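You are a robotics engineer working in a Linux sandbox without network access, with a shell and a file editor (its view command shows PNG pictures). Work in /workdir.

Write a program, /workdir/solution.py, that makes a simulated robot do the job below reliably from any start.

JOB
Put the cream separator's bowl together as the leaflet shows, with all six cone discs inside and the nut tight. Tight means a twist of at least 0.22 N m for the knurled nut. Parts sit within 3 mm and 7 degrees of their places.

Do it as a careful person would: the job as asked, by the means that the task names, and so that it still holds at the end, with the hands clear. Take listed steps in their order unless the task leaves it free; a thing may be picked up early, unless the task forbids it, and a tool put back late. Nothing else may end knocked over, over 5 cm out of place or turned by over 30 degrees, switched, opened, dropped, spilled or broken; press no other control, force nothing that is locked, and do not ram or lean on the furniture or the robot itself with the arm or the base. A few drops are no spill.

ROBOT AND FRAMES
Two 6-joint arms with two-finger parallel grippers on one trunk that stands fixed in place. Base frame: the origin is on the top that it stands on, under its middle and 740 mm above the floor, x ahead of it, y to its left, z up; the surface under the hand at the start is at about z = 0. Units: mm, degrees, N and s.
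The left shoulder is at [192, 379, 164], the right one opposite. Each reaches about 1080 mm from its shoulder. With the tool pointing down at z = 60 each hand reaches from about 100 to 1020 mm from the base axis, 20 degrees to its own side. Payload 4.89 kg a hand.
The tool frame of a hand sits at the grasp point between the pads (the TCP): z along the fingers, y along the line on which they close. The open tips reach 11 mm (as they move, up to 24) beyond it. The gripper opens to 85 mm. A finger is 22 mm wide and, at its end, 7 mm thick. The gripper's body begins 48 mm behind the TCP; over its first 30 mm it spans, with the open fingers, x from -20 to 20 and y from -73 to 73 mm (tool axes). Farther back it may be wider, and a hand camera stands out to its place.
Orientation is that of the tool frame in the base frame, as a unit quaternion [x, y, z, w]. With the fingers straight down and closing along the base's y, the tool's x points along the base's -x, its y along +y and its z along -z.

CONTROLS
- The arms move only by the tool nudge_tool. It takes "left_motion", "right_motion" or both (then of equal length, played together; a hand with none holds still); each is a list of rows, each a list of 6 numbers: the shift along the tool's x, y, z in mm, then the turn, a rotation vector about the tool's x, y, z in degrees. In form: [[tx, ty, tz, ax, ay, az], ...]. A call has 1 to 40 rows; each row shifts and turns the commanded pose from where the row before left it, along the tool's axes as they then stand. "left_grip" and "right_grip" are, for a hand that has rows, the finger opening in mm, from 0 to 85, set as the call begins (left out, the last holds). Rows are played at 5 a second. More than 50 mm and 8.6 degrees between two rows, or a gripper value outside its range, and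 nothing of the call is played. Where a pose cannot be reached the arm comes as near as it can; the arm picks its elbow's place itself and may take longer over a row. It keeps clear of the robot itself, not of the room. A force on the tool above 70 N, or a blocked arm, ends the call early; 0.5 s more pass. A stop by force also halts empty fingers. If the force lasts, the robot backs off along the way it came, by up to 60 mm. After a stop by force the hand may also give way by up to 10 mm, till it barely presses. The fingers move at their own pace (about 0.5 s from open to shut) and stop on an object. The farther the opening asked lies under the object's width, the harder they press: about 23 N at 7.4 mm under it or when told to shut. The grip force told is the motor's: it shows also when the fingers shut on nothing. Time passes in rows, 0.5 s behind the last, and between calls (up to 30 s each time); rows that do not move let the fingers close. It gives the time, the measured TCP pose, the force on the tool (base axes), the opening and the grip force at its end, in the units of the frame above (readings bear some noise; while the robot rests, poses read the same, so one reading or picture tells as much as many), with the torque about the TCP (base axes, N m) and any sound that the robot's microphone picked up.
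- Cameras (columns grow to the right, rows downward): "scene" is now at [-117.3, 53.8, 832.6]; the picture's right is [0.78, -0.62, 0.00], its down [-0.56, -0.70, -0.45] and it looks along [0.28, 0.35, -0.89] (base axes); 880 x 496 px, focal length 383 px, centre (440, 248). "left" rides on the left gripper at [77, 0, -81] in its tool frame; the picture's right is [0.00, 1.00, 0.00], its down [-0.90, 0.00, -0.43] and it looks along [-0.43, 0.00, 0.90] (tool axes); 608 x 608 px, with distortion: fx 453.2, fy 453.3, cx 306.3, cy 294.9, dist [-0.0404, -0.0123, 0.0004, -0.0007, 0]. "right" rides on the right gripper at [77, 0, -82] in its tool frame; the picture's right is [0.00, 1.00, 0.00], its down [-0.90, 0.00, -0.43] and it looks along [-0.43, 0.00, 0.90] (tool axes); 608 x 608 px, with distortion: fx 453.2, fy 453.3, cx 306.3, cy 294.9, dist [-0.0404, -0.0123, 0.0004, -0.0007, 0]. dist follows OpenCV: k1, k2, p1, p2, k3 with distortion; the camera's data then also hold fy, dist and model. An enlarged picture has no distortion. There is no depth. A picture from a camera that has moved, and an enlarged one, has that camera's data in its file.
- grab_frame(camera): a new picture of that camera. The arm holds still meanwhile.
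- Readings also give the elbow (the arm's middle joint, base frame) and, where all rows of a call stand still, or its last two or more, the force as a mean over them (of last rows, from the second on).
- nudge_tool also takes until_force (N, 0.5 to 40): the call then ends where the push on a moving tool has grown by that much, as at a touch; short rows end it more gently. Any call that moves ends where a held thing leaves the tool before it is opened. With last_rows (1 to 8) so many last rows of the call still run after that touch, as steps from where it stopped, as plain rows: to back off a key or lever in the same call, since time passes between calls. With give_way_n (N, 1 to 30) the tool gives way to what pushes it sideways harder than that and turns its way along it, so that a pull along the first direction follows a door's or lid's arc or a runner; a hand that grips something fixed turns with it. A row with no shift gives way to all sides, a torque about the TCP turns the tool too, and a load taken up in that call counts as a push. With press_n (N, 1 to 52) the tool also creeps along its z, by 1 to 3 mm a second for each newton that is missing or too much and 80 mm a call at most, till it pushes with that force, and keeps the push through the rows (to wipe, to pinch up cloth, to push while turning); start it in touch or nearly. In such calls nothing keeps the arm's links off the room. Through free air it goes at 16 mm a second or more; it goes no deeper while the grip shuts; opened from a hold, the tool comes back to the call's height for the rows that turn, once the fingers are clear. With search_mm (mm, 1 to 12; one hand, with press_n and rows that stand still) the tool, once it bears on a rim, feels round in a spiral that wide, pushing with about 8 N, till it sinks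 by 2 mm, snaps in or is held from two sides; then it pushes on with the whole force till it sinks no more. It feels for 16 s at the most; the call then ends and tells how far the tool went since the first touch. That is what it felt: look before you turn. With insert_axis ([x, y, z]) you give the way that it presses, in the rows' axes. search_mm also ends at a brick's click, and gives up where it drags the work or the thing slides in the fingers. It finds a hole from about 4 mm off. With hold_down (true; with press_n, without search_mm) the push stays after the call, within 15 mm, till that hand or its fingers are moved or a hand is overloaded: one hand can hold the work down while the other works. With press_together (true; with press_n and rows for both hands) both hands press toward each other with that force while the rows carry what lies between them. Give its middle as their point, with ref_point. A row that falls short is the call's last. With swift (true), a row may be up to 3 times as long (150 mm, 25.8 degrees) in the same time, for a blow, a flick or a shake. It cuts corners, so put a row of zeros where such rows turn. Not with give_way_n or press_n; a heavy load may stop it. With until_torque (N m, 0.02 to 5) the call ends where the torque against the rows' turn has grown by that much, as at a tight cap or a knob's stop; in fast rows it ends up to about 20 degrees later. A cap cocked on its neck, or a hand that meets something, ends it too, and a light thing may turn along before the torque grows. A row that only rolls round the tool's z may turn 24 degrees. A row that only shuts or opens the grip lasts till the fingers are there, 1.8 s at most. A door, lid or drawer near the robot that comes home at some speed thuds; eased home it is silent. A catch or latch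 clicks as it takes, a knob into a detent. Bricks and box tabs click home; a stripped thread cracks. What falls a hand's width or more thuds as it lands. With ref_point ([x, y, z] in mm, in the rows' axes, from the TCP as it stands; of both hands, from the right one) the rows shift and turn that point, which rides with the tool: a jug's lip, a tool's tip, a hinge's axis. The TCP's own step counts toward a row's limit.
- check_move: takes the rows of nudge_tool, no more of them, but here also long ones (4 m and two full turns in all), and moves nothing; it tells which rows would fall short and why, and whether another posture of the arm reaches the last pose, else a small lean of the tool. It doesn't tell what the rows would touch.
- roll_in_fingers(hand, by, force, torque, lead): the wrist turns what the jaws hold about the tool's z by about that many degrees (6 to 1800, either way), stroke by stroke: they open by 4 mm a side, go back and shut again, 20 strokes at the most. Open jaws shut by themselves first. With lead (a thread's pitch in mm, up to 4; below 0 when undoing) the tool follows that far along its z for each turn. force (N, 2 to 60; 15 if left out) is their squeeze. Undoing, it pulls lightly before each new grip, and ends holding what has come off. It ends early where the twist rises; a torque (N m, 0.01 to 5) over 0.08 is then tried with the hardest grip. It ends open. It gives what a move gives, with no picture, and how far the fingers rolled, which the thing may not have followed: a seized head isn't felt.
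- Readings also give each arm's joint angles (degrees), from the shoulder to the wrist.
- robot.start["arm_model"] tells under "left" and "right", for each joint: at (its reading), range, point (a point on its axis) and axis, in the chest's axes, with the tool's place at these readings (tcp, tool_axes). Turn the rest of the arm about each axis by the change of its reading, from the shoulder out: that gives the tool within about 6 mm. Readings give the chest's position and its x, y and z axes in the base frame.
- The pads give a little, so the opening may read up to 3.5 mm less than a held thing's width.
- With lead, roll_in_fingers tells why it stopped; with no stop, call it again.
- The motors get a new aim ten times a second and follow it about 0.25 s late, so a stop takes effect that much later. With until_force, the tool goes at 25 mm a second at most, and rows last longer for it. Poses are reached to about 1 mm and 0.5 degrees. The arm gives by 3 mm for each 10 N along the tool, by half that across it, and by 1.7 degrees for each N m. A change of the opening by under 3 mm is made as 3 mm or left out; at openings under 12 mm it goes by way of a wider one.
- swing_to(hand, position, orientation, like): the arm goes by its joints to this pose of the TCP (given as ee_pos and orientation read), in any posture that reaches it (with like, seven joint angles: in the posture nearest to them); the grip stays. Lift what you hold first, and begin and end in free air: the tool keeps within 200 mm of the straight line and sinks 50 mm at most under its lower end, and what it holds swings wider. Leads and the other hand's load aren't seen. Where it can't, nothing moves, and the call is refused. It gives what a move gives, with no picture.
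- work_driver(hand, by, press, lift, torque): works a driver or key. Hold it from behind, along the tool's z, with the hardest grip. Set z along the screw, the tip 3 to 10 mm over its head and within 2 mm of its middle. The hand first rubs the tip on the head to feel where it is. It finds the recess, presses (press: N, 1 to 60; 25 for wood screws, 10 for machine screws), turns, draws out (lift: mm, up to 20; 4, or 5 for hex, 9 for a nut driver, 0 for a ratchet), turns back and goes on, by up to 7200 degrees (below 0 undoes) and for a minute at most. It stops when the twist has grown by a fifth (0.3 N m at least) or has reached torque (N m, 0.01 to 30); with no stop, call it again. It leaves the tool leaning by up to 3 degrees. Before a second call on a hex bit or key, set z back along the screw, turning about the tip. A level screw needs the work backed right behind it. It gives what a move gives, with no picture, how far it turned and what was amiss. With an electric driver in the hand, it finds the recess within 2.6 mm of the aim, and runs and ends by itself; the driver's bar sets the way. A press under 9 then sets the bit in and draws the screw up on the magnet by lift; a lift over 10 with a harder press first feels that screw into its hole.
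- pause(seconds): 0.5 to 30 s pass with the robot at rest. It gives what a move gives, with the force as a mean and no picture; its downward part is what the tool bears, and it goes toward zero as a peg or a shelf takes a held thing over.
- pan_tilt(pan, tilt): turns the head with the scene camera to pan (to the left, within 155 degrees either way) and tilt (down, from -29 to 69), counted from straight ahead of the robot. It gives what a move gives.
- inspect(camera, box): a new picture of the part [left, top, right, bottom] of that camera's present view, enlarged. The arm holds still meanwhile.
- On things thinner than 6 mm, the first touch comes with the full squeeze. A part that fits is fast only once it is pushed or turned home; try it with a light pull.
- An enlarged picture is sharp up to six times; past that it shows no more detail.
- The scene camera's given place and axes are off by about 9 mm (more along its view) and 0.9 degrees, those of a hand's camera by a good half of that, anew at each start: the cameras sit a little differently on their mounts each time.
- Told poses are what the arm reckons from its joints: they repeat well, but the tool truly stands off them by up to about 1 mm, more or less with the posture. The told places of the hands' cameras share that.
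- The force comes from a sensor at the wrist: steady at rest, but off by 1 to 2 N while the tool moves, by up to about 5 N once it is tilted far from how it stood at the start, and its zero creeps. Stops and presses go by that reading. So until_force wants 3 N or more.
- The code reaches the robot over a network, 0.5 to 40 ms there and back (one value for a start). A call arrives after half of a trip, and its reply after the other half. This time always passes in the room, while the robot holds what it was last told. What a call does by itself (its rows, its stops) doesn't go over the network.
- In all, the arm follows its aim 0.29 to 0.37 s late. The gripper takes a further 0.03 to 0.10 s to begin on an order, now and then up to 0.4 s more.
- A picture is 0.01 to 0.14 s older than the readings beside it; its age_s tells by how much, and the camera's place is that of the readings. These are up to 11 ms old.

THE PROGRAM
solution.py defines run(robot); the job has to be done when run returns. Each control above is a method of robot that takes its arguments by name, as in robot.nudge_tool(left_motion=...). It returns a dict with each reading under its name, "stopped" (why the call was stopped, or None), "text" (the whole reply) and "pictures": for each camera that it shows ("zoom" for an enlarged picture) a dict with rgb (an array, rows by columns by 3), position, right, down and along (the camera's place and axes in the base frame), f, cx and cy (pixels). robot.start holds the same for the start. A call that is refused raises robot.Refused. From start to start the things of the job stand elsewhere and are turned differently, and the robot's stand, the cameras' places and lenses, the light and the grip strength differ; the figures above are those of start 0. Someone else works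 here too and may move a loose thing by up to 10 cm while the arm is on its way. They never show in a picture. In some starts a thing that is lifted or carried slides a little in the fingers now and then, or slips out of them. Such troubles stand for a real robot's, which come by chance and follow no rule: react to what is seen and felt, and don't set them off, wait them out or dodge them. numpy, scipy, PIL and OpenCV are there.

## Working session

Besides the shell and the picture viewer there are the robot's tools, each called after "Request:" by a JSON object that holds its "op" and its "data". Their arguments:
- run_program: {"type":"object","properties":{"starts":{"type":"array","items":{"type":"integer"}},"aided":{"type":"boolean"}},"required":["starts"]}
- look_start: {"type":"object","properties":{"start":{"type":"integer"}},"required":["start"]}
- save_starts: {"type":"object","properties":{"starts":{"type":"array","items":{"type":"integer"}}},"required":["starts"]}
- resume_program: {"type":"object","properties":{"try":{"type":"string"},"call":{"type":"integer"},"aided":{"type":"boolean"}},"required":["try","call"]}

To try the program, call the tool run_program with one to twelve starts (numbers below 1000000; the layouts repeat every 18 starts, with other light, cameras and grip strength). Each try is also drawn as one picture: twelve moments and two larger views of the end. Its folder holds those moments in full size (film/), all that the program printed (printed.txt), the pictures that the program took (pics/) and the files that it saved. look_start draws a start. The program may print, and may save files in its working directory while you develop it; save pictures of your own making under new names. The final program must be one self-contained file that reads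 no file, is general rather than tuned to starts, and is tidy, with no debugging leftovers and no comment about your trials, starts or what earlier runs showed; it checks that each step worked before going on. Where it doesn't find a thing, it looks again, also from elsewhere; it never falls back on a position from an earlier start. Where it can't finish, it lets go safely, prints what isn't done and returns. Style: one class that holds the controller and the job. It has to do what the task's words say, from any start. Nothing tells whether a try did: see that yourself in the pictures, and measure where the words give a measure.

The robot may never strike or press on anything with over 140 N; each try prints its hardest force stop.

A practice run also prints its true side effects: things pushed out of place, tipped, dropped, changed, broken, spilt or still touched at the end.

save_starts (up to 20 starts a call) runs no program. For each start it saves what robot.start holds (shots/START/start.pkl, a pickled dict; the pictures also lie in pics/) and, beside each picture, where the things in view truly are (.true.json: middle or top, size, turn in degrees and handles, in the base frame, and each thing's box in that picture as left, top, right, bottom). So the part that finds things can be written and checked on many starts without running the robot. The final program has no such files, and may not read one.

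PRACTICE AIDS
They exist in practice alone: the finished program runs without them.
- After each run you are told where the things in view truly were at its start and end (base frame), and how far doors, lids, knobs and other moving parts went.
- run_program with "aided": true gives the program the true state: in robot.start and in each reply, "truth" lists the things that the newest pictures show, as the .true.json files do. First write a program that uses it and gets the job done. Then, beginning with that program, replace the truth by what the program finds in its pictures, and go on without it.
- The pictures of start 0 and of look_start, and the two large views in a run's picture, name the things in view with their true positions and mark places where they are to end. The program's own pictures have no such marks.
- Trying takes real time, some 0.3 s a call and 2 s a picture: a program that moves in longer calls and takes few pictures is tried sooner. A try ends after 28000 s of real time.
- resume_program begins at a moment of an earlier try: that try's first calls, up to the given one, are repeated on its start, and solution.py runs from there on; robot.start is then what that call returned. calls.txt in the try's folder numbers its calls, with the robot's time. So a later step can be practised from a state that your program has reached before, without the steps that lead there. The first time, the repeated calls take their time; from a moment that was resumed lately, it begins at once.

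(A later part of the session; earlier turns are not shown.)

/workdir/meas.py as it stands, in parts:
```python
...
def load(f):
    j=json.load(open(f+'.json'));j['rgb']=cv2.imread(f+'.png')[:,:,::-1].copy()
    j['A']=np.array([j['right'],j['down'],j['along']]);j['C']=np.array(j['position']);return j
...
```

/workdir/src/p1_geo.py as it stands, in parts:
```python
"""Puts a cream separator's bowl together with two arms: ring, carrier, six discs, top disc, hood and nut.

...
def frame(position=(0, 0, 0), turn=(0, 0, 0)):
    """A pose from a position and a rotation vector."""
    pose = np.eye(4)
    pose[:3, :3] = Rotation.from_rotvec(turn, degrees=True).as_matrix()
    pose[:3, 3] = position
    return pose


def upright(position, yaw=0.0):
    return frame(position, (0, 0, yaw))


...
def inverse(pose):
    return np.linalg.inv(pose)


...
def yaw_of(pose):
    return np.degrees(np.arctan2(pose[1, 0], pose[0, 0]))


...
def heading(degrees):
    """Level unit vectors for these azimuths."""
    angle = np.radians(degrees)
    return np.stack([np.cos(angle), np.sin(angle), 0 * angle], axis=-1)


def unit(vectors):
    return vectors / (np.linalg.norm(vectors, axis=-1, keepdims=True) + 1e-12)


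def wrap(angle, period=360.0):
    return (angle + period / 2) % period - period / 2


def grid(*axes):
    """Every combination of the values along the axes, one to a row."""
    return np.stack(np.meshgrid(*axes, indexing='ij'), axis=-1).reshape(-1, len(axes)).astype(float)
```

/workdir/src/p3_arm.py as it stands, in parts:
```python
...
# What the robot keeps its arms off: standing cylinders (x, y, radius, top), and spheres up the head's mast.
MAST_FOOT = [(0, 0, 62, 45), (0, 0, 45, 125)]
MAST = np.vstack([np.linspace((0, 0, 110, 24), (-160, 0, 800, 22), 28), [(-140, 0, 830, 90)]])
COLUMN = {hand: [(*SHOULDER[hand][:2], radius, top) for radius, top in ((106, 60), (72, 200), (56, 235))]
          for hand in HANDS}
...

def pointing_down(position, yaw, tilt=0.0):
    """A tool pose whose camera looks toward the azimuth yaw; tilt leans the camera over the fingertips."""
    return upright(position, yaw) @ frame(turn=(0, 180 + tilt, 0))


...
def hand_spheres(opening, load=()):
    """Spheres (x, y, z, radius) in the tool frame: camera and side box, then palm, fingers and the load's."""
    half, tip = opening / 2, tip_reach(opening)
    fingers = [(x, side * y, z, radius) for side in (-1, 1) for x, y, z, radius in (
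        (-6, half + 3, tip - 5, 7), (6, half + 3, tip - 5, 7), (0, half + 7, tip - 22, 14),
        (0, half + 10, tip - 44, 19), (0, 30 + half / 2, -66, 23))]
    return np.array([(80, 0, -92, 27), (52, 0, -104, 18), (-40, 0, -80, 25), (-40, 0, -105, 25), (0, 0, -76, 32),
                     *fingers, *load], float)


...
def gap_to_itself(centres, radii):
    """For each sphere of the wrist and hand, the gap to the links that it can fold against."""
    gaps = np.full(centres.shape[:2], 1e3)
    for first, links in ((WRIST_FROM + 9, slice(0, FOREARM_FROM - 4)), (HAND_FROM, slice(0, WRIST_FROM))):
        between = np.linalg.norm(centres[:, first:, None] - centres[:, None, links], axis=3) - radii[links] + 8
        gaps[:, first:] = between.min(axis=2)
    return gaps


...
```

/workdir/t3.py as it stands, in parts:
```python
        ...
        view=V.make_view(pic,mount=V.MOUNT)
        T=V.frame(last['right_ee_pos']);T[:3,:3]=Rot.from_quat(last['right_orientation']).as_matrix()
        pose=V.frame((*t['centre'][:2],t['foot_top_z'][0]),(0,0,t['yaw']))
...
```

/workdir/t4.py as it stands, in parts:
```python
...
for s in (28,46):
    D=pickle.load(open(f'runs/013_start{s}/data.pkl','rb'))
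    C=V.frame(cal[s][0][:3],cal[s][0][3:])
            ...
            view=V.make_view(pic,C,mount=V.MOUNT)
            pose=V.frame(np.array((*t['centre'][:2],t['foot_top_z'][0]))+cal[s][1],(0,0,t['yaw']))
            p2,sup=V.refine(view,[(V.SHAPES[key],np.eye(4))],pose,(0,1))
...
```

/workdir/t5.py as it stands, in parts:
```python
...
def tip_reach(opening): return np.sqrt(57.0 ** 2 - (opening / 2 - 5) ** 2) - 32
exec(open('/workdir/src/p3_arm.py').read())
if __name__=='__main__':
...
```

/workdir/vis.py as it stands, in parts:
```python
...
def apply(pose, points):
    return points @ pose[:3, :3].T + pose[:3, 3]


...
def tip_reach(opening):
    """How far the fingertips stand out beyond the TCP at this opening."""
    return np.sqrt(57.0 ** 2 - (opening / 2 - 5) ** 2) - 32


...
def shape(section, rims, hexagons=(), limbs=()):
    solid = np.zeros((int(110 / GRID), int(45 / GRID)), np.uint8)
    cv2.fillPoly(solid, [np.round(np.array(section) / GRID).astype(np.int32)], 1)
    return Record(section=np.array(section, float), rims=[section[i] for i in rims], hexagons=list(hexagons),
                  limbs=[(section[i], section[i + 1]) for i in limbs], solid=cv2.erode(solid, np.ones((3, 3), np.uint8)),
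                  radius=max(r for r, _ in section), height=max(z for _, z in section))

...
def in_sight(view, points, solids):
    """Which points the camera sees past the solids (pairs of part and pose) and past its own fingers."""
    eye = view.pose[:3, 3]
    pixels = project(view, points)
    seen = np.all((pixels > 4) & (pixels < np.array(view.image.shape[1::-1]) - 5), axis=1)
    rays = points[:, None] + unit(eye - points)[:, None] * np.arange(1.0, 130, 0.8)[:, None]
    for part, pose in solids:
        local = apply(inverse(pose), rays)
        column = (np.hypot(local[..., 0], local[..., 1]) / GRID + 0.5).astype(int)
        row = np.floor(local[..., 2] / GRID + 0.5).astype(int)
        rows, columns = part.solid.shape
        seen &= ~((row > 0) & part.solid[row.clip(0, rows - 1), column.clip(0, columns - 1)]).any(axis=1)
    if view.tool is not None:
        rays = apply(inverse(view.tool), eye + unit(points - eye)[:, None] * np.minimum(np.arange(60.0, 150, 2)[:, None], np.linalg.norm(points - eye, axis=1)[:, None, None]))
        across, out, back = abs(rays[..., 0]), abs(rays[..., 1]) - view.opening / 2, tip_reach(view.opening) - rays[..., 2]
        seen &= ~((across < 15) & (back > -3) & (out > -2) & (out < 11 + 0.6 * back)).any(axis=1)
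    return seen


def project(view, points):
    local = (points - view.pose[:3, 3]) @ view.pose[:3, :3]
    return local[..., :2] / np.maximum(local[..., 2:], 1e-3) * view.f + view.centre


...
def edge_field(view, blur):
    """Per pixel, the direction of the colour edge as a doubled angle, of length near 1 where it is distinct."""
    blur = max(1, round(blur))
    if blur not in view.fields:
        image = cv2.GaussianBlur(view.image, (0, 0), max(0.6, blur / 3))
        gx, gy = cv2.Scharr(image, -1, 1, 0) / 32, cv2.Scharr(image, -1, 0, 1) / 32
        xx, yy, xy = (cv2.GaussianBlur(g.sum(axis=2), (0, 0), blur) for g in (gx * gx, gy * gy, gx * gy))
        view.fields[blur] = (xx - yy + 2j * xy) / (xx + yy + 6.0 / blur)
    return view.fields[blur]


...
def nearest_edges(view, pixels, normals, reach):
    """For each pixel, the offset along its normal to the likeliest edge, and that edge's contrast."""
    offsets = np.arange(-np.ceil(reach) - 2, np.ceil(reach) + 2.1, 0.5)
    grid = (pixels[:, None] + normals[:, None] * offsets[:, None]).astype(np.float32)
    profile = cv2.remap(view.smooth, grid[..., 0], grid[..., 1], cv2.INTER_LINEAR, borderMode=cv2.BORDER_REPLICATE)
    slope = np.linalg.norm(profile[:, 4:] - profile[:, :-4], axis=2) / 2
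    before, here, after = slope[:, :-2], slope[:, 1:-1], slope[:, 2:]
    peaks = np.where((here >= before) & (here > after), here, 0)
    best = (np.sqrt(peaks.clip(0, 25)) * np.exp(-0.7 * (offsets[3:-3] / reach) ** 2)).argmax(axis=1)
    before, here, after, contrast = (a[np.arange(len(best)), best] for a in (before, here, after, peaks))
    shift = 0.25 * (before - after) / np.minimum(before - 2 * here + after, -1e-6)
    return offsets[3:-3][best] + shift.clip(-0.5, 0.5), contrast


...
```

```bash
cd /workdir; python3 - <<'E'
s=open('src/p3_arm.py').read()
s=s.replace("MAST_FOOT = [(0, 0, 62, 45), (0, 0, 45, 125)]","MAST_FOOT = [(0, 0, 60, 45), (0, 0, 42, 125)]")
s=s.replace("((106, 60), (72, 200), (56, 235))","((106, 60), (81, 200), (62, 235))")
s=s.replace("- radii[links] + 8","- radii[links] - 24")
s=s.replace("(-40, 0, -80, 25), (-40, 0, -105, 25)","(-39, 0, -80, 23), (-39, 0, -105, 23)")
open('src/p3_arm.py','w').write(s)
E
cat > t7.py <<'E'
import pickle,numpy as np,cv2
import vis as V
from scipy.ndimage import maximum_filter
data=pickle.load(open('views.pkl','rb'));S=0.1;ims=[]
for key in('carrier','disc'):
    L=data[key];rr=np.arange(5,14,S);zz=np.arange(10,52,S)
    Rg,Zg=np.meshgrid(rr,zz);acc=np.zeros(Rg.shape,np.float32)
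    for view,pose in L:
        gx,gy=cv2.Scharr(view.smooth,-1,1,0)/32,cv2.Scharr(view.smooth,-1,0,1)/32
        g=np.sqrt(np.sqrt((gx**2+gy**2).sum(2)).clip(0,25))
        for a in np.radians(np.arange(0,360,60)):
          for t in(-.5,-.3,0,.3,.5):
            P=np.stack([Rg*(np.cos(a)-t*np.sin(a)),Rg*(np.sin(a)+t*np.cos(a)),Zg],-1)
            u=V.project(view,V.apply(pose,P)).astype(np.float32)
            acc+=cv2.remap(g,u[...,0],u[...,1],cv2.INTER_LINEAR)
    acc/=len(L)*30
    pk=np.argwhere((acc==maximum_filter(acc,9)));pk=sorted(pk,key=lambda p:-acc[tuple(p)])[:10]
    print(key,[(round(rr[j],1).item(),round(zz[i],1).item(),round(float(acc[i,j]),1)) for i,j in pk])
E
python3 t7.py
```

```text
carrier [(7.8, 49.1, 4.2), (6.1, 49.1, 3.5), (7.0, 47.4, 2.6), (9.6, 45.4, 2.6), (6.9, 50.9, 2.5), (9.4, 16.8, 2.4), (6.5, 51.7, 2.4), (9.8, 43.7, 2.4), (6.3, 45.7, 2.3), (9.8, 38.5, 2.1)]
disc [(9.9, 19.1, 4.2), (6.6, 23.1, 2.7), (7.8, 20.8, 2.6), (7.9, 22.8, 2.3), (7.2, 15.8, 2.1), (7.7, 14.2, 2.0), (7.7, 26.5, 1.9), (9.2, 24.3, 1.8), (9.1, 25.3, 1.8), (5.8, 10.0, 1.8)]
```

```bash
cd /workdir; cat > src/p2_vision.py <<'E'
# ----------------------------------------------------------------------------------------------------- the parts

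CELL = 0.25   # grain of the parts' cross sections


def turned_part(name, colour, section, rims, face, limbs=(), hexagons=(), **handling):
    """A part with its cross section (radius, height), of whose corners the rims show as circles and the limbs as
    outlines up to the next corner. Hexagons are (apothem, height); face is a circle that shows the colour."""
    solid = np.zeros((int(110 / CELL), int(45 / CELL)), np.uint8)
    cv2.fillPoly(solid, [np.round(np.array(section) / CELL).astype(np.int32)], 1)
    return Record(name=name, colour=colour, section=np.array(section), face=face, hexagons=hexagons,
                  rims=[section[i] for i in rims], limbs=[(section[i], section[i + 1]) for i in limbs],
                  solid=cv2.erode(solid, np.ones((3, 3), np.uint8)), radius=max(r for r, _ in section),
                  height=max(z for _, z in section), **handling)


# Handling: the part's point `hold` is taken by the pads' point `pad` (across the finger, back from its tip), where it
# is `width` thick, with the tool at one of the `tilts`. `rests` are the heights at which it may wait on the bench.
BASE = turned_part(
    'base', 'steel', [(0, 0), (43, 0), (43, 13.8), (33.5, 14), (33.5, 19), (31.3, 24), (5.8, 24), (5.8, 101.5),
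                      (5, 103), (0, 103)], rims=[2, 3, 5, 8], limbs=[6], face=(20, 24),
    hold=(0, 0, 72), pad=(0, 15), width=12, tilts=(0, -15), rests=(0,))
RING = turned_part(
    'sealing ring', 'red', [(34.1, 0), (42, 0), (42, 4.4), (41.4, 5), (34.1, 5)], rims=[0, 2, 4], face=(38, 5),
    hold=(0, 38, 3.5), pad=(-8, 1.7), width=8, tilts=(34,), rests=(14, 0))
CARRIER = turned_part(
    'disc carrier', 'brass', [(6.5, 0), (29, 0), (29, 1.4), (14.8, 17), (9.4, 17), (9.4, 45), (7.8, 49), (6.5, 49)],
    rims=[2, 3, 7], limbs=[2], hexagons=[(7.8, 49), (9.5, 17)], face=(22, 9.2),
    hold=(0, 0, 34.5), pad=(0, 12), width=19, tilts=(0, -15), rests=(0,))
DISC = turned_part(
    'cone disc', 'steel', [(28, 0), (31, 0), (31, 2), (16, 19.1), (9.9, 19.1), (9.9, 16), (15, 16)],
    rims=[2, 3], limbs=[2], hexagons=[(9.9, 19.1)], face=(23.5, 10.6),
    hold=(0, 0, 1), pad=(0, 4), width=62, tilts=(0,), rests=(27, 12, 0))
TOP_DISC = turned_part(
    'top disc', 'blue', [(28, 0), (31, 0), (31, 2), (16, 19.2), (15, 19.2), (15, 32.5), (14.5, 33), (11.7, 33),
                         (11.7, 16)], rims=[2, 5, 7], limbs=[2, 4], face=(23.5, 10.6),
    hold=(0, 0, 27), pad=(0, 6), width=30, tilts=(0, -15), rests=(0,))
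HOOD = turned_part(
    'hood', 'steel', [(35, 0), (42, 0), (42, 3.1), (37.8, 3.1), (37.8, 36), (20.4, 56), (20.4, 71), (19.5, 72),
                      (6.7, 72), (6.7, 67), (18, 56), (35, 35)], rims=[2, 4, 5, 6, 8], limbs=[3, 4, 5], face=(13, 72),
    hold=(0, 0, 64.5), pad=(0, 7.5), width=41, tilts=(0, -15), rests=(0,))
NUT = turned_part(
    'nut', 'brass', [(6.3, 0), (17.3, 0), (17.3, 13.5), (16.4, 15), (6.3, 15)], rims=[1, 3, 4], face=(11, 15),
    hold=(0, 0, 9), pad=(0, 6), width=34, tilts=(0,), rests=(0,))
PARTS = (BASE, RING, CARRIER, DISC, TOP_DISC, HOOD, NUT)

# The leaflet's steps: each part with the height of its foot in the finished bowl.
STEPS = [(RING, 14.0), (CARRIER, 24.0), *((DISC, 26.0 + 3.8 * index) for index in range(6)), (TOP_DISC, 49.0),
         (HOOD, 19.0), (NUT, 91.0)]
LEAFLET = Record(half_width=210.0, half_depth=97.0, height=265.0)


def tip_reach(opening):
    """How far the fingertips stand out beyond the TCP at this opening."""
    return np.sqrt(57.0 ** 2 - (opening / 2 - 5) ** 2) - 32


def cylinders_round(part, pose):
    """Standing cylinders (x, y, radius, top) that enclose a part."""
    sides = np.linspace(part.section[:-1], part.section[1:], 30).reshape(-1, 2)
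    levels = part.height * np.array([0, 0.25, 0.5, 0.75, 1])
    return [(*pose[:2, 3], sides[sides[:, 1] >= low, 0].max(), pose[2, 3] + high)
            for low, high in zip(levels, levels[1:])]


def spheres_round(part, pose):
    """Spheres (x, y, z, radius) round the foot of a part."""
    centres = apply(pose, (part.radius - 6) * heading(np.arange(0, 360, 45)) + 8 * UP)
    return np.c_[centres, np.full(8, 12.0)]


def gap_to_leaflet(points, pose):
    across, depth, height = np.moveaxis(abs(apply(inverse(pose), points)), -1, 0)
    slope = np.arctan2(LEAFLET.half_depth, LEAFLET.height)
    face = (depth - LEAFLET.half_depth) * np.cos(slope) + height * np.sin(slope)
    return np.max([across - LEAFLET.half_width, face, height - LEAFLET.height], axis=0)


# -------------------------------------------------------------------------------------------------------- vision

def make_view(picture, pose=None, tool=None, opening=None):
    """A picture with its camera's pose and, for a hand's camera, with that hand's pose and opening."""
    if pose is None:
        pose = np.eye(4)
        pose[:3] = np.c_[picture['right'], picture['down'], picture['along'], picture['position']]
    image = picture['rgb'].astype(np.float32)
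    image *= 90 / max(np.median(image), 40)
    return Record(image=image, smooth=cv2.GaussianBlur(image, (0, 0), 0.8), size=np.array(image.shape[1::-1]),
                  pose=pose, f=picture['f'], centre=np.array([picture['cx'], picture['cy']]) - 0.5,
                  tool=tool, opening=opening, fields={})


def project(view, points):
    local = (points - view.pose[:3, 3]) @ view.pose[:3, :3]
    return local[..., :2] / np.maximum(local[..., 2:], 1e-3) * view.f + view.centre


def pixels_per_mm(view, point):
    return view.f / max((point - view.pose[:3, 3]) @ view.pose[:3, 2], 1.0)


def in_picture(view, points, border=4):
    pixels = project(view, points)
    return np.all((pixels > border) & (pixels < view.size - 1 - border), axis=-1)


def pick(view, layer, points):
    """The values of a picture-sized layer where the points show."""
    pixels = np.rint(project(view, points).clip(0, view.size - 1)).astype(int)
    return layer[pixels[..., 1], pixels[..., 0]]


def behind_spheres(eye, points, centres, radii):
    """Which points the spheres hide from the eye."""
    along = unit(points - eye) @ (centres - eye).T
    crossed = ((centres - eye) ** 2).sum(axis=1) - along ** 2 < radii ** 2
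    return (crossed & (along > 0) & (along < np.linalg.norm(points - eye, axis=1)[:, None])).any(axis=1)


def in_sight(view, points, solids):
    """Which points the camera sees past the solids (pairs of part and pose) and past its own fingers."""
    eye = view.pose[:3, 3]
    seen = in_picture(view, points)
    rays = points[:, None] + unit(eye - points)[:, None] * np.arange(1.0, 130, 0.8)[:, None]
    for part, pose in solids:
        local = apply(inverse(pose), rays)
        column = (np.hypot(local[..., 0], local[..., 1]) / CELL + 0.5).astype(int)
        row = np.floor(local[..., 2] / CELL + 0.5).astype(int)
        rows, columns = part.solid.shape
        seen &= ~((row > 0) & part.solid[row.clip(0, rows - 1), column.clip(0, columns - 1)]).any(axis=1)
    if view.tool is not None:
        depths = np.minimum(np.arange(60.0, 150, 2), np.linalg.norm(points - eye, axis=1)[:, None])
        x, y, z = np.moveaxis(apply(inverse(view.tool), eye + unit(points - eye)[:, None] * depths[..., None]), -1, 0)
        out, back = abs(y) - view.opening / 2, tip_reach(view.opening) - z
        seen &= ~((abs(x) < 13) & (back > -2) & (out > -1) & (out < 10 + 0.6 * back)).any(axis=1)
    return seen


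def outline(part, eye, spacing):
    """Points and tangents along a part's edges as seen from the eye, all in the part's own frame."""
    points, tangents = [], []
    for radius, height in part.rims:
        angles = np.linspace(0, 360, int(12 + 22 * np.sqrt(radius) / spacing), endpoint=False)
        points.append(radius * heading(angles) + height * UP)
        tangents.append(heading(angles + 90))
    for apothem, height in part.hexagons:
        angles, along = grid(np.arange(0, 360, 60), np.linspace(-0.45, 0.45, 2 + int(8 / spacing))).T
        points.append(apothem * (heading(angles) + along[:, None] * heading(angles + 90)) + height * UP)
        tangents.append(heading(angles + 90))
    for (r0, z0), (r1, z1) in part.limbs:
        cosine = (r0 + (r1 - r0) / (z1 - z0) * (eye[2] - z0)) / (np.hypot(*eye[:2]) + 1e-9)
        if abs(cosine) < 0.9:
            for side in heading(np.degrees(np.arctan2(eye[1], eye[0]) + np.arccos(cosine) * np.array([-1, 1]))):
                low, high = r0 * side + z0 * UP, r1 * side + z1 * UP
                shares = np.linspace(0.15, 0.85, 2 + int((z1 - z0) / spacing / 3))[:, None]
                points.append(low + shares * (high - low))
                tangents.append(0 * shares + unit(high - low))
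    return np.vstack(points), np.vstack(tangents)


def edges_in_sight(view, part, pose, others=(), spacing=1.5):
    """The visible edge points of a part, in its own frame, with their normals in the picture."""
    points, tangents = outline(part, apply(inverse(pose), view.pose[:3, 3]), spacing)
    seen = in_sight(view, apply(pose, points), [(part, pose), *others])
    points, tangents = points[seen], tangents[seen]
    along = unit(project(view, apply(pose, points + 0.1 * tangents)) - project(view, apply(pose, points)))
    return points, along[:, ::-1] * [1, -1]


def edge_field(view, blur):
    """Per pixel, the direction of the colour edge as a doubled angle, of length near 1 where it is distinct."""
    blur = max(1, round(blur))
    if blur not in view.fields:
        image = cv2.GaussianBlur(view.image, (0, 0), max(0.6, blur / 3))
        gx, gy = cv2.Scharr(image, -1, 1, 0) / 32, cv2.Scharr(image, -1, 0, 1) / 32
        xx, yy, xy = (cv2.GaussianBlur(g.sum(axis=2), (0, 0), blur) for g in (gx * gx, gy * gy, gx * gy))
        view.fields[blur] = (xx - yy + 2j * xy) / (xx + yy + 6.0 / blur)
    return view.fields[blur]


def match(view, part, typical, poses, tolerance, others=()):
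    """How well a part's edges, chosen for a typical pose, lie on edges of the picture at each of the poses."""
    points, normals = edges_in_sight(view, part, typical, others, spacing=max(1.5, 2 * tolerance))
    field = edge_field(view, tolerance * pixels_per_mm(view, typical[:3, 3]))
    found = pick(view, field, points @ poses[:, :3, :3].transpose(0, 2, 1) + poses[:, None, :3, 3])
    return (found * (normals[:, 0] - 1j * normals[:, 1]) ** 2).real.sum(axis=1) / max(len(points), 1)


def nearest_edges(view, pixels, normals, reach):
    """For each pixel, the offset along its normal to the likeliest edge, and that edge's contrast."""
    offsets = np.arange(-np.ceil(reach) - 2, np.ceil(reach) + 2.1, 0.5)
    samples = (pixels[:, None] + normals[:, None] * offsets[:, None]).astype(np.float32)
    profile = cv2.remap(view.smooth, samples, None, cv2.INTER_LINEAR, borderMode=cv2.BORDER_REPLICATE)
    slope = np.linalg.norm(profile[:, 4:] - profile[:, :-4], axis=2) / 2
    before, here, after = slope[:, :-2], slope[:, 1:-1], slope[:, 2:]
    peaks = np.where((here >= before) & (here > after), here, 0)
    best = (np.sqrt(peaks.clip(0, 25)) * np.exp(-0.7 * (offsets[3:-3] / reach) ** 2)).argmax(axis=1)
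    before, here, after, contrast = (values[np.arange(len(best)), best] for values in (before, here, after, peaks))
    shift = 0.25 * (before - after) / np.minimum(before - 2 * here + after, -1e-6)
    return offsets[3:-3][best] + shift.clip(-0.5, 0.5), contrast


def refine(view, part, pose, free, others=(), reaches=(2.0, 1.2, 0.7, 0.45, 0.45)):
    """Fits the free ones of a part's three shifts and three turns to the edges; gives its pose and the share met."""
    ways = np.eye(6)[list(free)]
    nudges = [frame(0.01 * way[:3], 0.01 * way[3:]) for way in ways]
    for reach in reaches:
        if reach >= min(1.0, reaches[0]):
            points, normals = edges_in_sight(view, part, pose, others)
        if len(points) < 25:
            return pose, 0.0
        scale = pixels_per_mm(view, pose[:3, 3])
        pixels = project(view, apply(pose, points))
        offsets, contrast = nearest_edges(view, pixels, normals, max(1.5, reach * scale))
        slopes = np.stack([((project(view, apply(pose @ nudge, points)) - pixels) * normals).sum(axis=1) / 0.01
                           for nudge in nudges], axis=1)
        step = np.zeros(len(ways))
        for _ in range(4):
            weights = contrast / (contrast + 4) / (1 + ((offsets - slopes @ step) / max(0.6, 0.4 * reach * scale)) ** 2)
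            step = np.linalg.solve(slopes.T * weights @ slopes + 0.02 * scale ** 2 * np.eye(len(ways)),
                                   slopes.T * weights @ offsets)
        pose = pose @ frame(step @ ways[:, :3], step @ ways[:, 3:])
    met = (abs(offsets - slopes @ step) < max(0.7, 0.25 * scale)) & (contrast > 2.0)
    return pose, float(met.mean())


def fit(view, part, guess, spread, others=(), pivot=(0, 0, 0)):
    """The part's best pose within spread (three shifts, two turns about the pivot) of a guess, and its support."""
    free = list(np.flatnonzero(spread))
    draws = np.random.default_rng(0).uniform(-1, 1, (3000, 5)) * spread
    draws[0] = 0
    changes = np.tile(np.eye(4), (len(draws), 1, 1))
    changes[:, :3, :3] = Rotation.from_rotvec(np.c_[draws[:, 3:], np.zeros(len(draws))], degrees=True).as_matrix()
    changes[:, :3, 3] = draws[:, :3] + pivot - changes[:, :3, :3] @ np.array(pivot, float)
    poses = guess @ changes
    scores = match(view, part, guess, poses, 1.2, others)
    fits = [refine(view, part, pose, free, others) for pose in (guess, *poses[np.argsort(-scores)[:2]])]
    pose, support = max(fits, key=lambda result: result[1])
    if part.hexagons:
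        spun = [pose @ upright((0, 0, 0), yaw) for yaw in range(-30, 30, 3)]
        pose = max(spun, key=lambda trial: match(view, part, trial, trial[None], 0.3, others)[0])
        pose, support = refine(view, part, pose, free + [5], others, reaches=(0.8, 0.5, 0.4, 0.4))
    return pose, support


def colour_of(view, part, pose):
    """The name of the colour that a part's face would have at this pose."""
    points = apply(pose, part.face[0] * heading(np.arange(0, 360, 15)) + part.face[1] * UP)
    seen = points[in_sight(view, points, [(part, pose)])]
    red, green, blue = np.median(pick(view, view.smooth, seen), axis=0) if len(seen) else np.zeros(3)
    if blue > 1.35 * red:
        return 'blue'
    if red > 1.9 * green:
        return 'red'
    return 'brass' if red > 1.6 * blue else 'steel'


def detect(view, parts):
    """The parts that stand upright in a picture, best first, as records of part, pose and support."""
    eye, found = view.pose[:3, 3], []
    for part in parts:
        for height in part.rests:
            reach = (eye[2] - height) / max(-view.pose[2, 2], 0.3)
            step = max(2.0, 3.0 * view.f / reach)
            columns, rows = np.arange(0, view.size[0], step), np.arange(0, view.size[1], step)
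            rays = np.c_[(grid(columns, rows) - view.centre) / view.f, np.ones(len(columns) * len(rows))]
            rays = rays @ view.pose[:3, :3].T
            poses = np.tile(np.eye(4), (len(rays), 1, 1))
            poses[:, :3, 3] = eye + rays * (height - eye[2]) / np.minimum(rays[:, 2:], -0.3)
            typical = poses[len(columns) // 2 * len(rows) + len(rows) // 2]
            scores = match(view, part, typical, poses, 2.0).reshape(len(columns), len(rows))
            peaks = np.flatnonzero((scores == cv2.dilate(scores, np.ones((11, 11)))) & (scores > 0.3))
            for pose in poses[peaks[np.argsort(-scores.flat[peaks])[:12]]]:
                whole = in_picture(view, apply(pose, part.radius * heading(np.arange(0, 360, 45)))).all()
                if whole and colour_of(view, part, pose) == part.colour:
                    pose, support = refine(view, part, pose, (0, 1), reaches=(3.0, 2.0, 1.0, 0.7))
                    found.append(Record(part=part, pose=pose, support=support))
    return sorted(found, key=lambda thing: -thing.support)


E
cat > lib.py <<'E'
for f in ('p1_geo','p2_vision','p3_arm'): exec(compile(open(f'/workdir/src/{f}.py').read(),f,'exec'))
KEY=dict(base=BASE,ring=RING,carrier=CARRIER,disc=DISC,top=TOP_DISC,hood=HOOD,nut=NUT)
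np.set_printoptions(precision=2,suppress=True,linewidth=200)
def draw(view,part,pose,others=(),img=None,col=(0,255,0),r=18):
    if img is None: img=view.image.clip(0,255).astype(np.uint8)[:,:,::-1].copy()
    P,N=edges_in_sight(view,part,pose,others)
    for u in project(view,apply(pose,P)): cv2.circle(img,tuple(np.rint(u*16).astype(int).tolist()),r,col,-1,cv2.LINE_AA,4)
    return img
E
cat > t8.py <<'E'
from lib import *
import pickle,time
for s in (28,46):
  D=pickle.load(open(f'runs/013_start{s}/data.pkl','rb'))
  for src in('cam','tool','mix'):
    obs=[]
    for key,t,pic,last in D:
        if key=='base' and s==46: continue
        T=frame(last['right_ee_pos']);T[:3,:3]=Rotation.from_quat(last['right_orientation']).as_matrix()
        Tc=make_view(pic).pose@inverse(CAMERA_MOUNT);Tc[:3,:3]=Rotation.from_matrix(Tc[:3,:3]).as_matrix()
        if src=='cam': T=Tc
        if src=='mix': T[:3,:3]=Tc[:3,:3]
        view=make_view(pic,T@CAMERA_MOUNT,T,85)
        g=upright((*t['centre'][:2],t['foot_top_z'][0]),t['yaw']+17);t0=time.time()
        p,sup=fit(view,KEY[key],g,(14,14,4,0,0))
        if src=='cam': print(key,'%.2f'%sup,'%.1f'%wrap(yaw_of(p)-t['yaw'],60) if KEY[key].hexagons else '','%.1fs'%(time.time()-t0),colour_of(view,KEY[key],p),end='; ')
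        if sup>.55: obs.append((key,T,apply(inverse(view.pose),p[:3,3]+KEY[key].height/2*UP),g[:3,3]+KEY[key].height/2*UP))
    keys=sorted({o[0] for o in obs})
    def res(x):
        M=CAMERA_MOUNT@frame(x[:3],x[3:6])
        return np.concatenate([(apply(inverse(T@M),g+[*x[6+2*keys.index(k):][:2],0])-c)*[1,1,.4] for k,T,c,g in obs])
    f=least_squares(res,np.zeros(6+2*len(keys)),loss='soft_l1',f_scale=.3)
    r=f.fun.reshape(-1,3)/[1,1,.4]
    print('\n',s,src,f.x[:6],'rms',r.std(0),{k:np.mean([x[2] for x,o in zip(r,obs) if o[0]==k]).round(1).item() for k in keys})
E
python3 t8.py
```

```text
base 0.74  0.1s steel; base 0.92  0.1s steel; base 0.74  0.1s steel; base 0.88  0.1s steel; base 0.82  0.1s steel; base 0.85  0.1s steel; ring 0.97  0.1s red; ring 0.91  0.1s red; ring 0.98  0.1s red; ring 0.98  0.1s red; ring 0.99  0.1s red; ring 0.98  0.1s red; carrier 0.96 0.5 0.2s brass; carrier 0.98 0.3 0.2s brass; carrier 0.97 0.2 0.2s brass; carrier 0.97 0.3 0.2s brass; carrier 0.98 0.1 0.2s brass; carrier 0.97 0.2 0.1s brass; top 0.98  0.1s blue; top 1.00  0.1s blue; top 0.85  0.1s blue; top 0.98  0.1s blue; top 0.99  0.1s blue; top 0.98  0.1s blue; hood 0.86  0.1s steel; hood 0.97  0.1s steel; hood 0.91  0.1s steel; hood 0.90  0.1s steel; hood 0.91  0.1s steel; hood 0.92  0.1s steel; nut 0.95  0.1s brass; nut 0.92  0.1s brass; nut 0.97  0.1s brass; nut 0.92  0.1s brass; nut 0.92  0.1s steel; nut 0.90  0.1s brass; disc 0.98 0.6 0.1s steel; disc 1.00 0.5 0.1s steel; disc 0.97 0.5 0.1s steel; disc 0.96 0.5 0.1s steel; disc 0.95 0.5 0.1s steel; disc 0.97 0.5 0.1s steel; 
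 28 cam [-4.62 -5.55 -3.68  0.06 -0.09 -0.36] rms [0.14 0.14 0.36] {'base': -0.0, 'carrier': -0.1, 'disc': -0.3, 'hood': 0.5, 'nut': -0.4, 'ring': -0.0, 'top': 0.4}

 28 tool [-4.02 -5.76 -3.68  0.09 -0.06  5.21] rms [0.13 0.16 0.29] {'base': -0.1, 'carrier': -0.1, 'disc': -0.2, 'hood': 0.4, 'nut': -0.3, 'ring': 0.0, 'top': 0.3}

 28 mix [-4.3  -5.71 -3.7   0.04 -0.07  2.19] rms [0.13 0.14 0.31] {'base': -0.0, 'carrier': -0.0, 'disc': -0.3, 'hood': 0.5, 'nut': -0.3, 'ring': -0.1, 'top': 0.3}
ring 0.95  0.1s red; ring 0.86  0.1s red; ring 0.98  0.1s red; ring 0.96  0.1s red; ring 0.98  0.1s red; ring 0.98  0.1s red; carrier 0.93 0.2 0.2s brass; carrier 0.84 -0.3 0.2s brass; carrier 0.84 -0.5 0.2s brass; carrier 0.75 -0.2 0.2s brass; carrier 0.85 -0.4 0.2s brass; carrier 0.79 -0.6 0.2s brass; top 0.90  0.1s blue; top 0.96  0.1s blue; top 0.81  0.1s steel; top 0.84  0.1s blue; top 0.91  0.1s blue; top 0.92  0.1s blue; hood 0.78  0.1s steel; hood 0.72  0.1s steel; hood 0.68  0.1s steel; hood 0.68  0.1s steel; hood 0.71  0.1s steel; hood 0.72  0.1s steel; nut 0.89  0.1s brass; nut 0.96  0.1s brass; nut 0.95  0.1s brass; nut 0.92  0.1s brass; nut 0.94  0.1s brass; nut 0.93  0.1s brass; disc 0.98 -0.2 0.1s steel; disc 1.00 0.0 0.1s steel; disc 0.96 -0.3 0.1s steel; disc 0.97 0.0 0.1s steel; disc 0.98 -0.1 0.1s steel; disc 0.97 0.0 0.1s steel; 
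 46 cam [ 5.63 -0.85 -1.16  0.14  0.49 -4.43] rms [0.14 0.15 0.33] {'carrier': -0.4, 'disc': 0.0, 'hood': 0.3, 'nut': -0.2, 'ring': 0.0, 'top': 0.3}

 46 tool [ 5.8  -0.16 -1.24  0.12  0.48  0.54] rms [0.19 0.16 0.33] {'carrier': -0.5, 'disc': -0.1, 'hood': 0.3, 'nut': -0.2, 'ring': 0.1, 'top': 0.3}

 46 mix [ 5.66 -0.56 -1.23  0.13  0.5  -3.38] rms [0.15 0.14 0.34] {'carrier': -0.4, 'disc': -0.1, 'hood': 0.3, 'nut': -0.2, 'ring': 0.1, 'top': 0.3}
```

```bash
cd /workdir; cat > solution.py <<'E'
import pickle
def run(robot):
    out={'start':{k:v for k,v in robot.start.items() if k!='pictures'},'wide':[],'tiles':[]}
    for pan,tilt in((-20,52),(60,52),(20,63)):
        robot.pan_tilt(pan=pan,tilt=tilt)
        r=robot.grab_frame(camera='scene');out['wide'].append(r['pictures']['scene'])
    for x in(220,420):
        for y in(100,190,280):
            r=robot.inspect(camera='scene',box=[x,y,x+266,y+150]);out['tiles'].append((r['pictures']['zoom'],r['truth']))
    pickle.dump(out,open('data.pkl','wb'))
E
```

```text
(no output)
```

Request:
{"op": "run_program", "data": {"starts": [108,109,110,111,112,113,114,115,116], "aided": true}}

```text
start 108: the program ran to its end; ended at 6 s after 12 calls; force stops 0; side effects: none; picture: runs/017_start108/film.png
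truly, at the start (base frame, mm): separator bowl base middle [309.0, 484.0, 52.0], turned 132.0 degrees; cone disc middle [345.0, 382.0, 36.0], turned -135.0 degrees; cone disc middle [413.0, 450.0, 36.0], turned -124.0 degrees; cone disc middle [481.0, 518.0, 36.0], turned -113.0 degrees; cone disc middle [413.0, 314.0, 36.0], turned -102.0 degrees; cone disc middle [481.0, 382.0, 36.0], turned -91.0 degrees; cone disc middle [549.0, 450.0, 36.0], turned -80.0 degrees; disc carrier middle [134.0, 245.0, 25.0], turned -168.0 degrees; top disc middle [259.0, 308.0, 17.0], turned 35.0 degrees; sealing ring middle [247.0, 120.0, 17.0], turned -135.0 degrees; bowl hood middle [52.0, 127.0, 36.0], turned -164.0 degrees; knurled nut middle [170.0, 46.0, 8.0], turned -113.0 degrees; leaflet middle [534.0, 48.0, 133.0], turned -150.0 degrees
truly, at the end (base frame, mm): separator bowl base middle [309.0, 484.0, 52.0], turned 132.0 degrees; cone disc middle [345.0, 382.0, 36.0], turned -135.0 degrees; cone disc middle [413.0, 450.0, 36.0], turned -124.0 degrees; cone disc middle [481.0, 518.0, 36.0], turned -113.0 degrees; cone disc middle [413.0, 314.0, 36.0], turned -102.0 degrees; cone disc middle [481.0, 382.0, 36.0], turned -91.0 degrees; cone disc middle [549.0, 450.0, 36.0], turned -80.0 degrees; disc carrier middle [134.0, 245.0, 25.0], turned -168.0 degrees; top disc middle [259.0, 308.0, 17.0], turned 35.0 degrees; sealing ring middle [247.0, 120.0, 17.0], turned -135.0 degrees; bowl hood middle [52.0, 127.0, 36.0], turned -164.0 degrees; knurled nut middle [170.0, 46.0, 8.0], turned -113.0 degrees; leaflet middle [534.0, 48.0, 133.0], turned -150.0 degrees

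start 109: the program ran to its end; ended at 5 s after 12 calls; force stops 0; side effects: none; picture: runs/017_start109/film.png
truly, at the start (base frame, mm): separator bowl base middle [323.0, 203.0, 52.0], turned 59.0 degrees; cone disc middle [345.0, 382.0, 36.0], turned -135.0 degrees; cone disc middle [413.0, 450.0, 36.0], turned -124.0 degrees; cone disc middle [481.0, 518.0, 36.0], turned -113.0 degrees; cone disc middle [413.0, 314.0, 36.0], turned -102.0 degrees; cone disc middle [481.0, 382.0, 36.0], turned -91.0 degrees; cone disc middle [549.0, 450.0, 36.0], turned -80.0 degrees; disc carrier middle [255.0, 295.0, 25.0], turned -175.0 degrees; top disc middle [135.0, 248.0, 17.0], turned 105.0 degrees; sealing ring middle [247.0, 120.0, 17.0], turned -135.0 degrees; bowl hood middle [239.0, -40.0, 36.0], turned -52.0 degrees; knurled nut middle [103.0, 57.0, 8.0], turned 106.0 degrees; leaflet middle [603.0, 153.0, 133.0], turned -153.0 degrees
truly, at the end (base frame, mm): separator bowl base middle [323.0, 203.0, 52.0], turned 59.0 degrees; cone disc middle [345.0, 382.0, 36.0], turned -135.0 degrees; cone disc middle [413.0, 450.0, 36.0], turned -124.0 degrees; cone disc middle [481.0, 518.0, 36.0], turned -113.0 degrees; cone disc middle [413.0, 314.0, 36.0], turned -102.0 degrees; cone disc middle [481.0, 382.0, 36.0], turned -91.0 degrees; cone disc middle [549.0, 450.0, 36.0], turned -80.0 degrees; disc carrier middle [255.0, 295.0, 25.0], turned -175.0 degrees; top disc middle [135.0, 248.0, 17.0], turned 105.0 degrees; sealing ring middle [247.0, 120.0, 17.0], turned -135.0 degrees; bowl hood middle [239.0, -40.0, 36.0], turned -52.0 degrees; knurled nut middle [103.0, 57.0, 8.0], turned 106.0 degrees; leaflet middle [603.0, 153.0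, 133.0], turned -153.0 degrees

start 110: the program ran to its end; ended at 5 s after 12 calls; force stops 0; side effects: none; picture: runs/017_start110/film.png
truly, at the start (base frame, mm): separator bowl base middle [108.0, 95.0, 52.0], turned 65.0 degrees; cone disc middle [224.0, 164.0, 36.0], turned -90.0 degrees; cone disc middle [224.0, 260.0, 36.0], turned -79.0 degrees; cone disc middle [224.0, 356.0, 36.0], turned -68.0 degrees; cone disc middle [320.0, 164.0, 36.0], turned -57.0 degrees; cone disc middle [320.0, 260.0, 36.0], turned -46.0 degrees; cone disc middle [320.0, 356.0, 36.0], turned -35.0 degrees; disc carrier middle [343.0, 71.0, 25.0], turned 173.0 degrees; top disc middle [169.0, -68.0, 17.0], turned 176.0 degrees; sealing ring middle [340.0, -90.0, 17.0], turned -90.0 degrees; bowl hood middle [323.0, -244.0, 36.0], turned -3.0 degrees; knurled nut middle [226.0, 63.0, 8.0], turned -47.0 degrees; leaflet middle [588.0, 76.0, 133.0], turned -77.0 degrees
truly, at the end (base frame, mm): separator bowl base middle [108.0, 95.0, 52.0], turned 65.0 degrees; cone disc middle [224.0, 164.0, 36.0], turned -90.0 degrees; cone disc middle [224.0, 260.0, 36.0], turned -79.0 degrees; cone disc middle [224.0, 356.0, 36.0], turned -68.0 degrees; cone disc middle [320.0, 164.0, 36.0], turned -57.0 degrees; cone disc middle [320.0, 260.0, 36.0], turned -46.0 degrees; cone disc middle [320.0, 356.0, 36.0], turned -35.0 degrees; disc carrier middle [343.0, 71.0, 25.0], turned 173.0 degrees; top disc middle [169.0, -68.0, 17.0], turned 176.0 degrees; sealing ring middle [340.0, -90.0, 17.0], turned -90.0 degrees; bowl hood middle [323.0, -244.0, 36.0], turned -3.0 degrees; knurled nut middle [226.0, 63.0, 8.0], turned -47.0 degrees; leaflet middle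 [588.0, 76.0, 133.0], turned -77.0 degrees

start 111: the program ran to its end; ended at 5 s after 12 calls; force stops 0; side effects: none; picture: runs/017_start111/film.png
truly, at the start (base frame, mm): separator bowl base middle [238.0, 136.0, 52.0], turned 96.0 degrees; cone disc middle [224.0, 264.0, 36.0], turned -90.0 degrees; cone disc middle [320.0, 264.0, 36.0], turned -57.0 degrees; cone disc middle [320.0, 360.0, 36.0], turned -46.0 degrees; cone disc middle [320.0, 456.0, 36.0], turned -35.0 degrees; disc carrier middle [101.0, 195.0, 25.0], turned 62.0 degrees; top disc middle [179.0, -138.0, 17.0], turned -10.0 degrees; sealing ring middle [340.0, 10.0, 17.0], turned -90.0 degrees; bowl hood middle [358.0, -210.0, 36.0], turned -169.0 degrees; knurled nut middle [81.0, 104.0, 8.0], turned 124.0 degrees; leaflet middle [589.0, 153.0, 133.0], turned -83.0 degrees
truly, at the end (base frame, mm): separator bowl base middle [238.0, 136.0, 52.0], turned 96.0 degrees; cone disc middle [224.0, 264.0, 36.0], turned -90.0 degrees; cone disc middle [320.0, 264.0, 36.0], turned -57.0 degrees; cone disc middle [320.0, 360.0, 36.0], turned -46.0 degrees; cone disc middle [320.0, 456.0, 36.0], turned -35.0 degrees; disc carrier middle [101.0, 195.0, 25.0], turned 62.0 degrees; top disc middle [179.0, -138.0, 17.0], turned -10.0 degrees; sealing ring middle [340.0, 10.0, 17.0], turned -90.0 degrees; bowl hood middle [358.0, -210.0, 36.0], turned -169.0 degrees; knurled nut middle [81.0, 104.0, 8.0], turned 124.0 degrees; leaflet middle [589.0, 153.0, 133.0], turned -83.0 degrees

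start 112: the program ran to its end; ended at 5 s after 12 calls; force stops 0; side effects: none; picture: runs/017_start112/film.png
truly, at the start (base frame, mm): separator bowl base middle [140.0, 316.0, 52.0], turned 85.0 degrees; cone disc middle [345.0, 382.0, 36.0], turned -135.0 degrees; cone disc middle [413.0, 450.0, 36.0], turned -124.0 degrees; cone disc middle [481.0, 518.0, 36.0], turned -113.0 degrees; cone disc middle [413.0, 314.0, 36.0], turned -102.0 degrees; cone disc middle [481.0, 382.0, 36.0], turned -91.0 degrees; cone disc middle [549.0, 450.0, 36.0], turned -80.0 degrees; disc carrier middle [352.0, 157.0, 25.0], turned -45.0 degrees; top disc middle [129.0, 10.0, 17.0], turned 152.0 degrees; sealing ring middle [247.0, 118.0, 17.0], turned -133.0 degrees; bowl hood middle [81.0, 112.0, 36.0], turned 111.0 degrees; knurled nut middle [297.0, 205.0, 8.0], turned 75.0 degrees; leaflet middle [554.0, 81.0, 133.0], turned -125.0 degrees
truly, at the end (base frame, mm): separator bowl base middle [140.0, 316.0, 52.0], turned 85.0 degrees; cone disc middle [345.0, 382.0, 36.0], turned -135.0 degrees; cone disc middle [413.0, 450.0, 36.0], turned -124.0 degrees; cone disc middle [481.0, 518.0, 36.0], turned -113.0 degrees; cone disc middle [413.0, 314.0, 36.0], turned -102.0 degrees; cone disc middle [481.0, 382.0, 36.0], turned -91.0 degrees; cone disc middle [549.0, 450.0, 36.0], turned -80.0 degrees; disc carrier middle [352.0, 157.0, 25.0], turned -45.0 degrees; top disc middle [129.0, 10.0, 17.0], turned 152.0 degrees; sealing ring middle [247.0, 118.0, 17.0], turned -133.0 degrees; bowl hood middle [81.0, 112.0, 36.0], turned 111.0 degrees; knurled nut middle [297.0, 205.0, 8.0], turned 75.0 degrees; leaflet middle [554.0, 81.0, 133.0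], turned -125.0 degrees

start 113: the program ran to its end; ended at 6 s after 12 calls; force stops 0; side effects: none; picture: runs/017_start113/film.png
truly, at the start (base frame, mm): separator bowl base middle [342.0, 220.0, 52.0], turned -148.0 degrees; cone disc middle [345.0, 382.0, 36.0], turned -135.0 degrees; cone disc middle [413.0, 450.0, 36.0], turned -124.0 degrees; cone disc middle [481.0, 518.0, 36.0], turned -113.0 degrees; cone disc middle [413.0, 314.0, 36.0], turned -102.0 degrees; cone disc middle [481.0, 382.0, 36.0], turned -91.0 degrees; cone disc middle [549.0, 450.0, 36.0], turned -80.0 degrees; disc carrier middle [163.0, 175.0, 25.0], turned 104.0 degrees; top disc middle [79.0, 281.0, 17.0], turned -165.0 degrees; sealing ring middle [247.0, 120.0, 17.0], turned -135.0 degrees; bowl hood middle [112.0, 57.0, 36.0], turned -14.0 degrees; knurled nut middle [199.0, -31.0, 8.0], turned 160.0 degrees; leaflet middle [505.0, 40.0, 133.0], turned -130.0 degrees
truly, at the end (base frame, mm): separator bowl base middle [342.0, 220.0, 52.0], turned -148.0 degrees; cone disc middle [345.0, 382.0, 36.0], turned -135.0 degrees; cone disc middle [413.0, 450.0, 36.0], turned -124.0 degrees; cone disc middle [481.0, 518.0, 36.0], turned -113.0 degrees; cone disc middle [413.0, 314.0, 36.0], turned -102.0 degrees; cone disc middle [481.0, 382.0, 36.0], turned -91.0 degrees; cone disc middle [549.0, 450.0, 36.0], turned -80.0 degrees; disc carrier middle [163.0, 175.0, 25.0], turned 104.0 degrees; top disc middle [79.0, 281.0, 17.0], turned -165.0 degrees; sealing ring middle [247.0, 120.0, 17.0], turned -135.0 degrees; bowl hood middle [112.0, 57.0, 36.0], turned -14.0 degrees; knurled nut middle [199.0, -31.0, 8.0], turned 160.0 degrees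; leaflet middle [505.0, 40.0, 133.0], turned -130.0 degrees

start 114: the program ran to its end; ended at 5 s after 12 calls; force stops 0; side effects: none; picture: runs/017_start114/film.png
truly, at the start (base frame, mm): separator bowl base middle [311.0, 245.0, 52.0], turned -125.0 degrees; cone disc middle [345.0, 382.0, 36.0], turned -135.0 degrees; cone disc middle [413.0, 450.0, 36.0], turned -124.0 degrees; cone disc middle [481.0, 518.0, 36.0], turned -113.0 degrees; cone disc middle [413.0, 314.0, 36.0], turned -102.0 degrees; cone disc middle [481.0, 382.0, 36.0], turned -91.0 degrees; cone disc middle [549.0, 450.0, 36.0], turned -80.0 degrees; disc carrier middle [191.0, 380.0, 25.0], turned -154.0 degrees; top disc middle [82.0, 257.0, 17.0], turned -166.0 degrees; sealing ring middle [247.0, 120.0, 17.0], turned -135.0 degrees; bowl hood middle [186.0, 17.0, 36.0], turned 67.0 degrees; knurled nut middle [6.0, 177.0, 8.0], turned 148.0 degrees; leaflet middle [534.0, 39.0, 133.0], turned -140.0 degrees
truly, at the end (base frame, mm): separator bowl base middle [311.0, 245.0, 52.0], turned -125.0 degrees; cone disc middle [345.0, 382.0, 36.0], turned -135.0 degrees; cone disc middle [413.0, 450.0, 36.0], turned -124.0 degrees; cone disc middle [481.0, 518.0, 36.0], turned -113.0 degrees; cone disc middle [413.0, 314.0, 36.0], turned -102.0 degrees; cone disc middle [481.0, 382.0, 36.0], turned -91.0 degrees; cone disc middle [549.0, 450.0, 36.0], turned -80.0 degrees; disc carrier middle [191.0, 380.0, 25.0], turned -154.0 degrees; top disc middle [82.0, 257.0, 17.0], turned -166.0 degrees; sealing ring middle [247.0, 120.0, 17.0], turned -135.0 degrees; bowl hood middle [186.0, 17.0, 36.0], turned 67.0 degrees; knurled nut middle [6.0,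 177.0, 8.0], turned 148.0 degrees; leaflet middle [534.0, 39.0, 133.0], turned -140.0 degrees

start 115: the program ran to its end; ended at 5 s after 12 calls; force stops 0; side effects: none; picture: runs/017_start115/film.png
truly, at the start (base frame, mm): separator bowl base middle [282.0, 254.0, 52.0], turned -28.0 degrees; cone disc middle [345.0, 382.0, 36.0], turned -135.0 degrees; cone disc middle [413.0, 450.0, 36.0], turned -124.0 degrees; cone disc middle [481.0, 518.0, 36.0], turned -113.0 degrees; cone disc middle [413.0, 314.0, 36.0], turned -102.0 degrees; cone disc middle [481.0, 382.0, 36.0], turned -91.0 degrees; cone disc middle [549.0, 450.0, 36.0], turned -80.0 degrees; top disc middle [115.0, 169.0, 17.0], turned -116.0 degrees; sealing ring middle [247.0, 120.0, 17.0], turned -135.0 degrees; bowl hood middle [135.0, 9.0, 36.0], turned -162.0 degrees; knurled nut middle [20.0, 88.0, 8.0], turned -148.0 degrees; leaflet middle [504.0, 37.0, 133.0], turned -124.0 degrees
truly, at the end (base frame, mm): separator bowl base middle [282.0, 254.0, 52.0], turned -28.0 degrees; cone disc middle [345.0, 382.0, 36.0], turned -135.0 degrees; cone disc middle [413.0, 450.0, 36.0], turned -124.0 degrees; cone disc middle [481.0, 518.0, 36.0], turned -113.0 degrees; cone disc middle [413.0, 314.0, 36.0], turned -102.0 degrees; cone disc middle [481.0, 382.0, 36.0], turned -91.0 degrees; cone disc middle [549.0, 450.0, 36.0], turned -80.0 degrees; top disc middle [115.0, 169.0, 17.0], turned -116.0 degrees; sealing ring middle [247.0, 120.0, 17.0], turned -135.0 degrees; bowl hood middle [135.0, 9.0, 36.0], turned -162.0 degrees; knurled nut middle [20.0, 88.0, 8.0], turned -148.0 degrees; leaflet middle [504.0, 37.0, 133.0], turned -124.0 degrees

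start 116: the simulator could not run this start; take another
```

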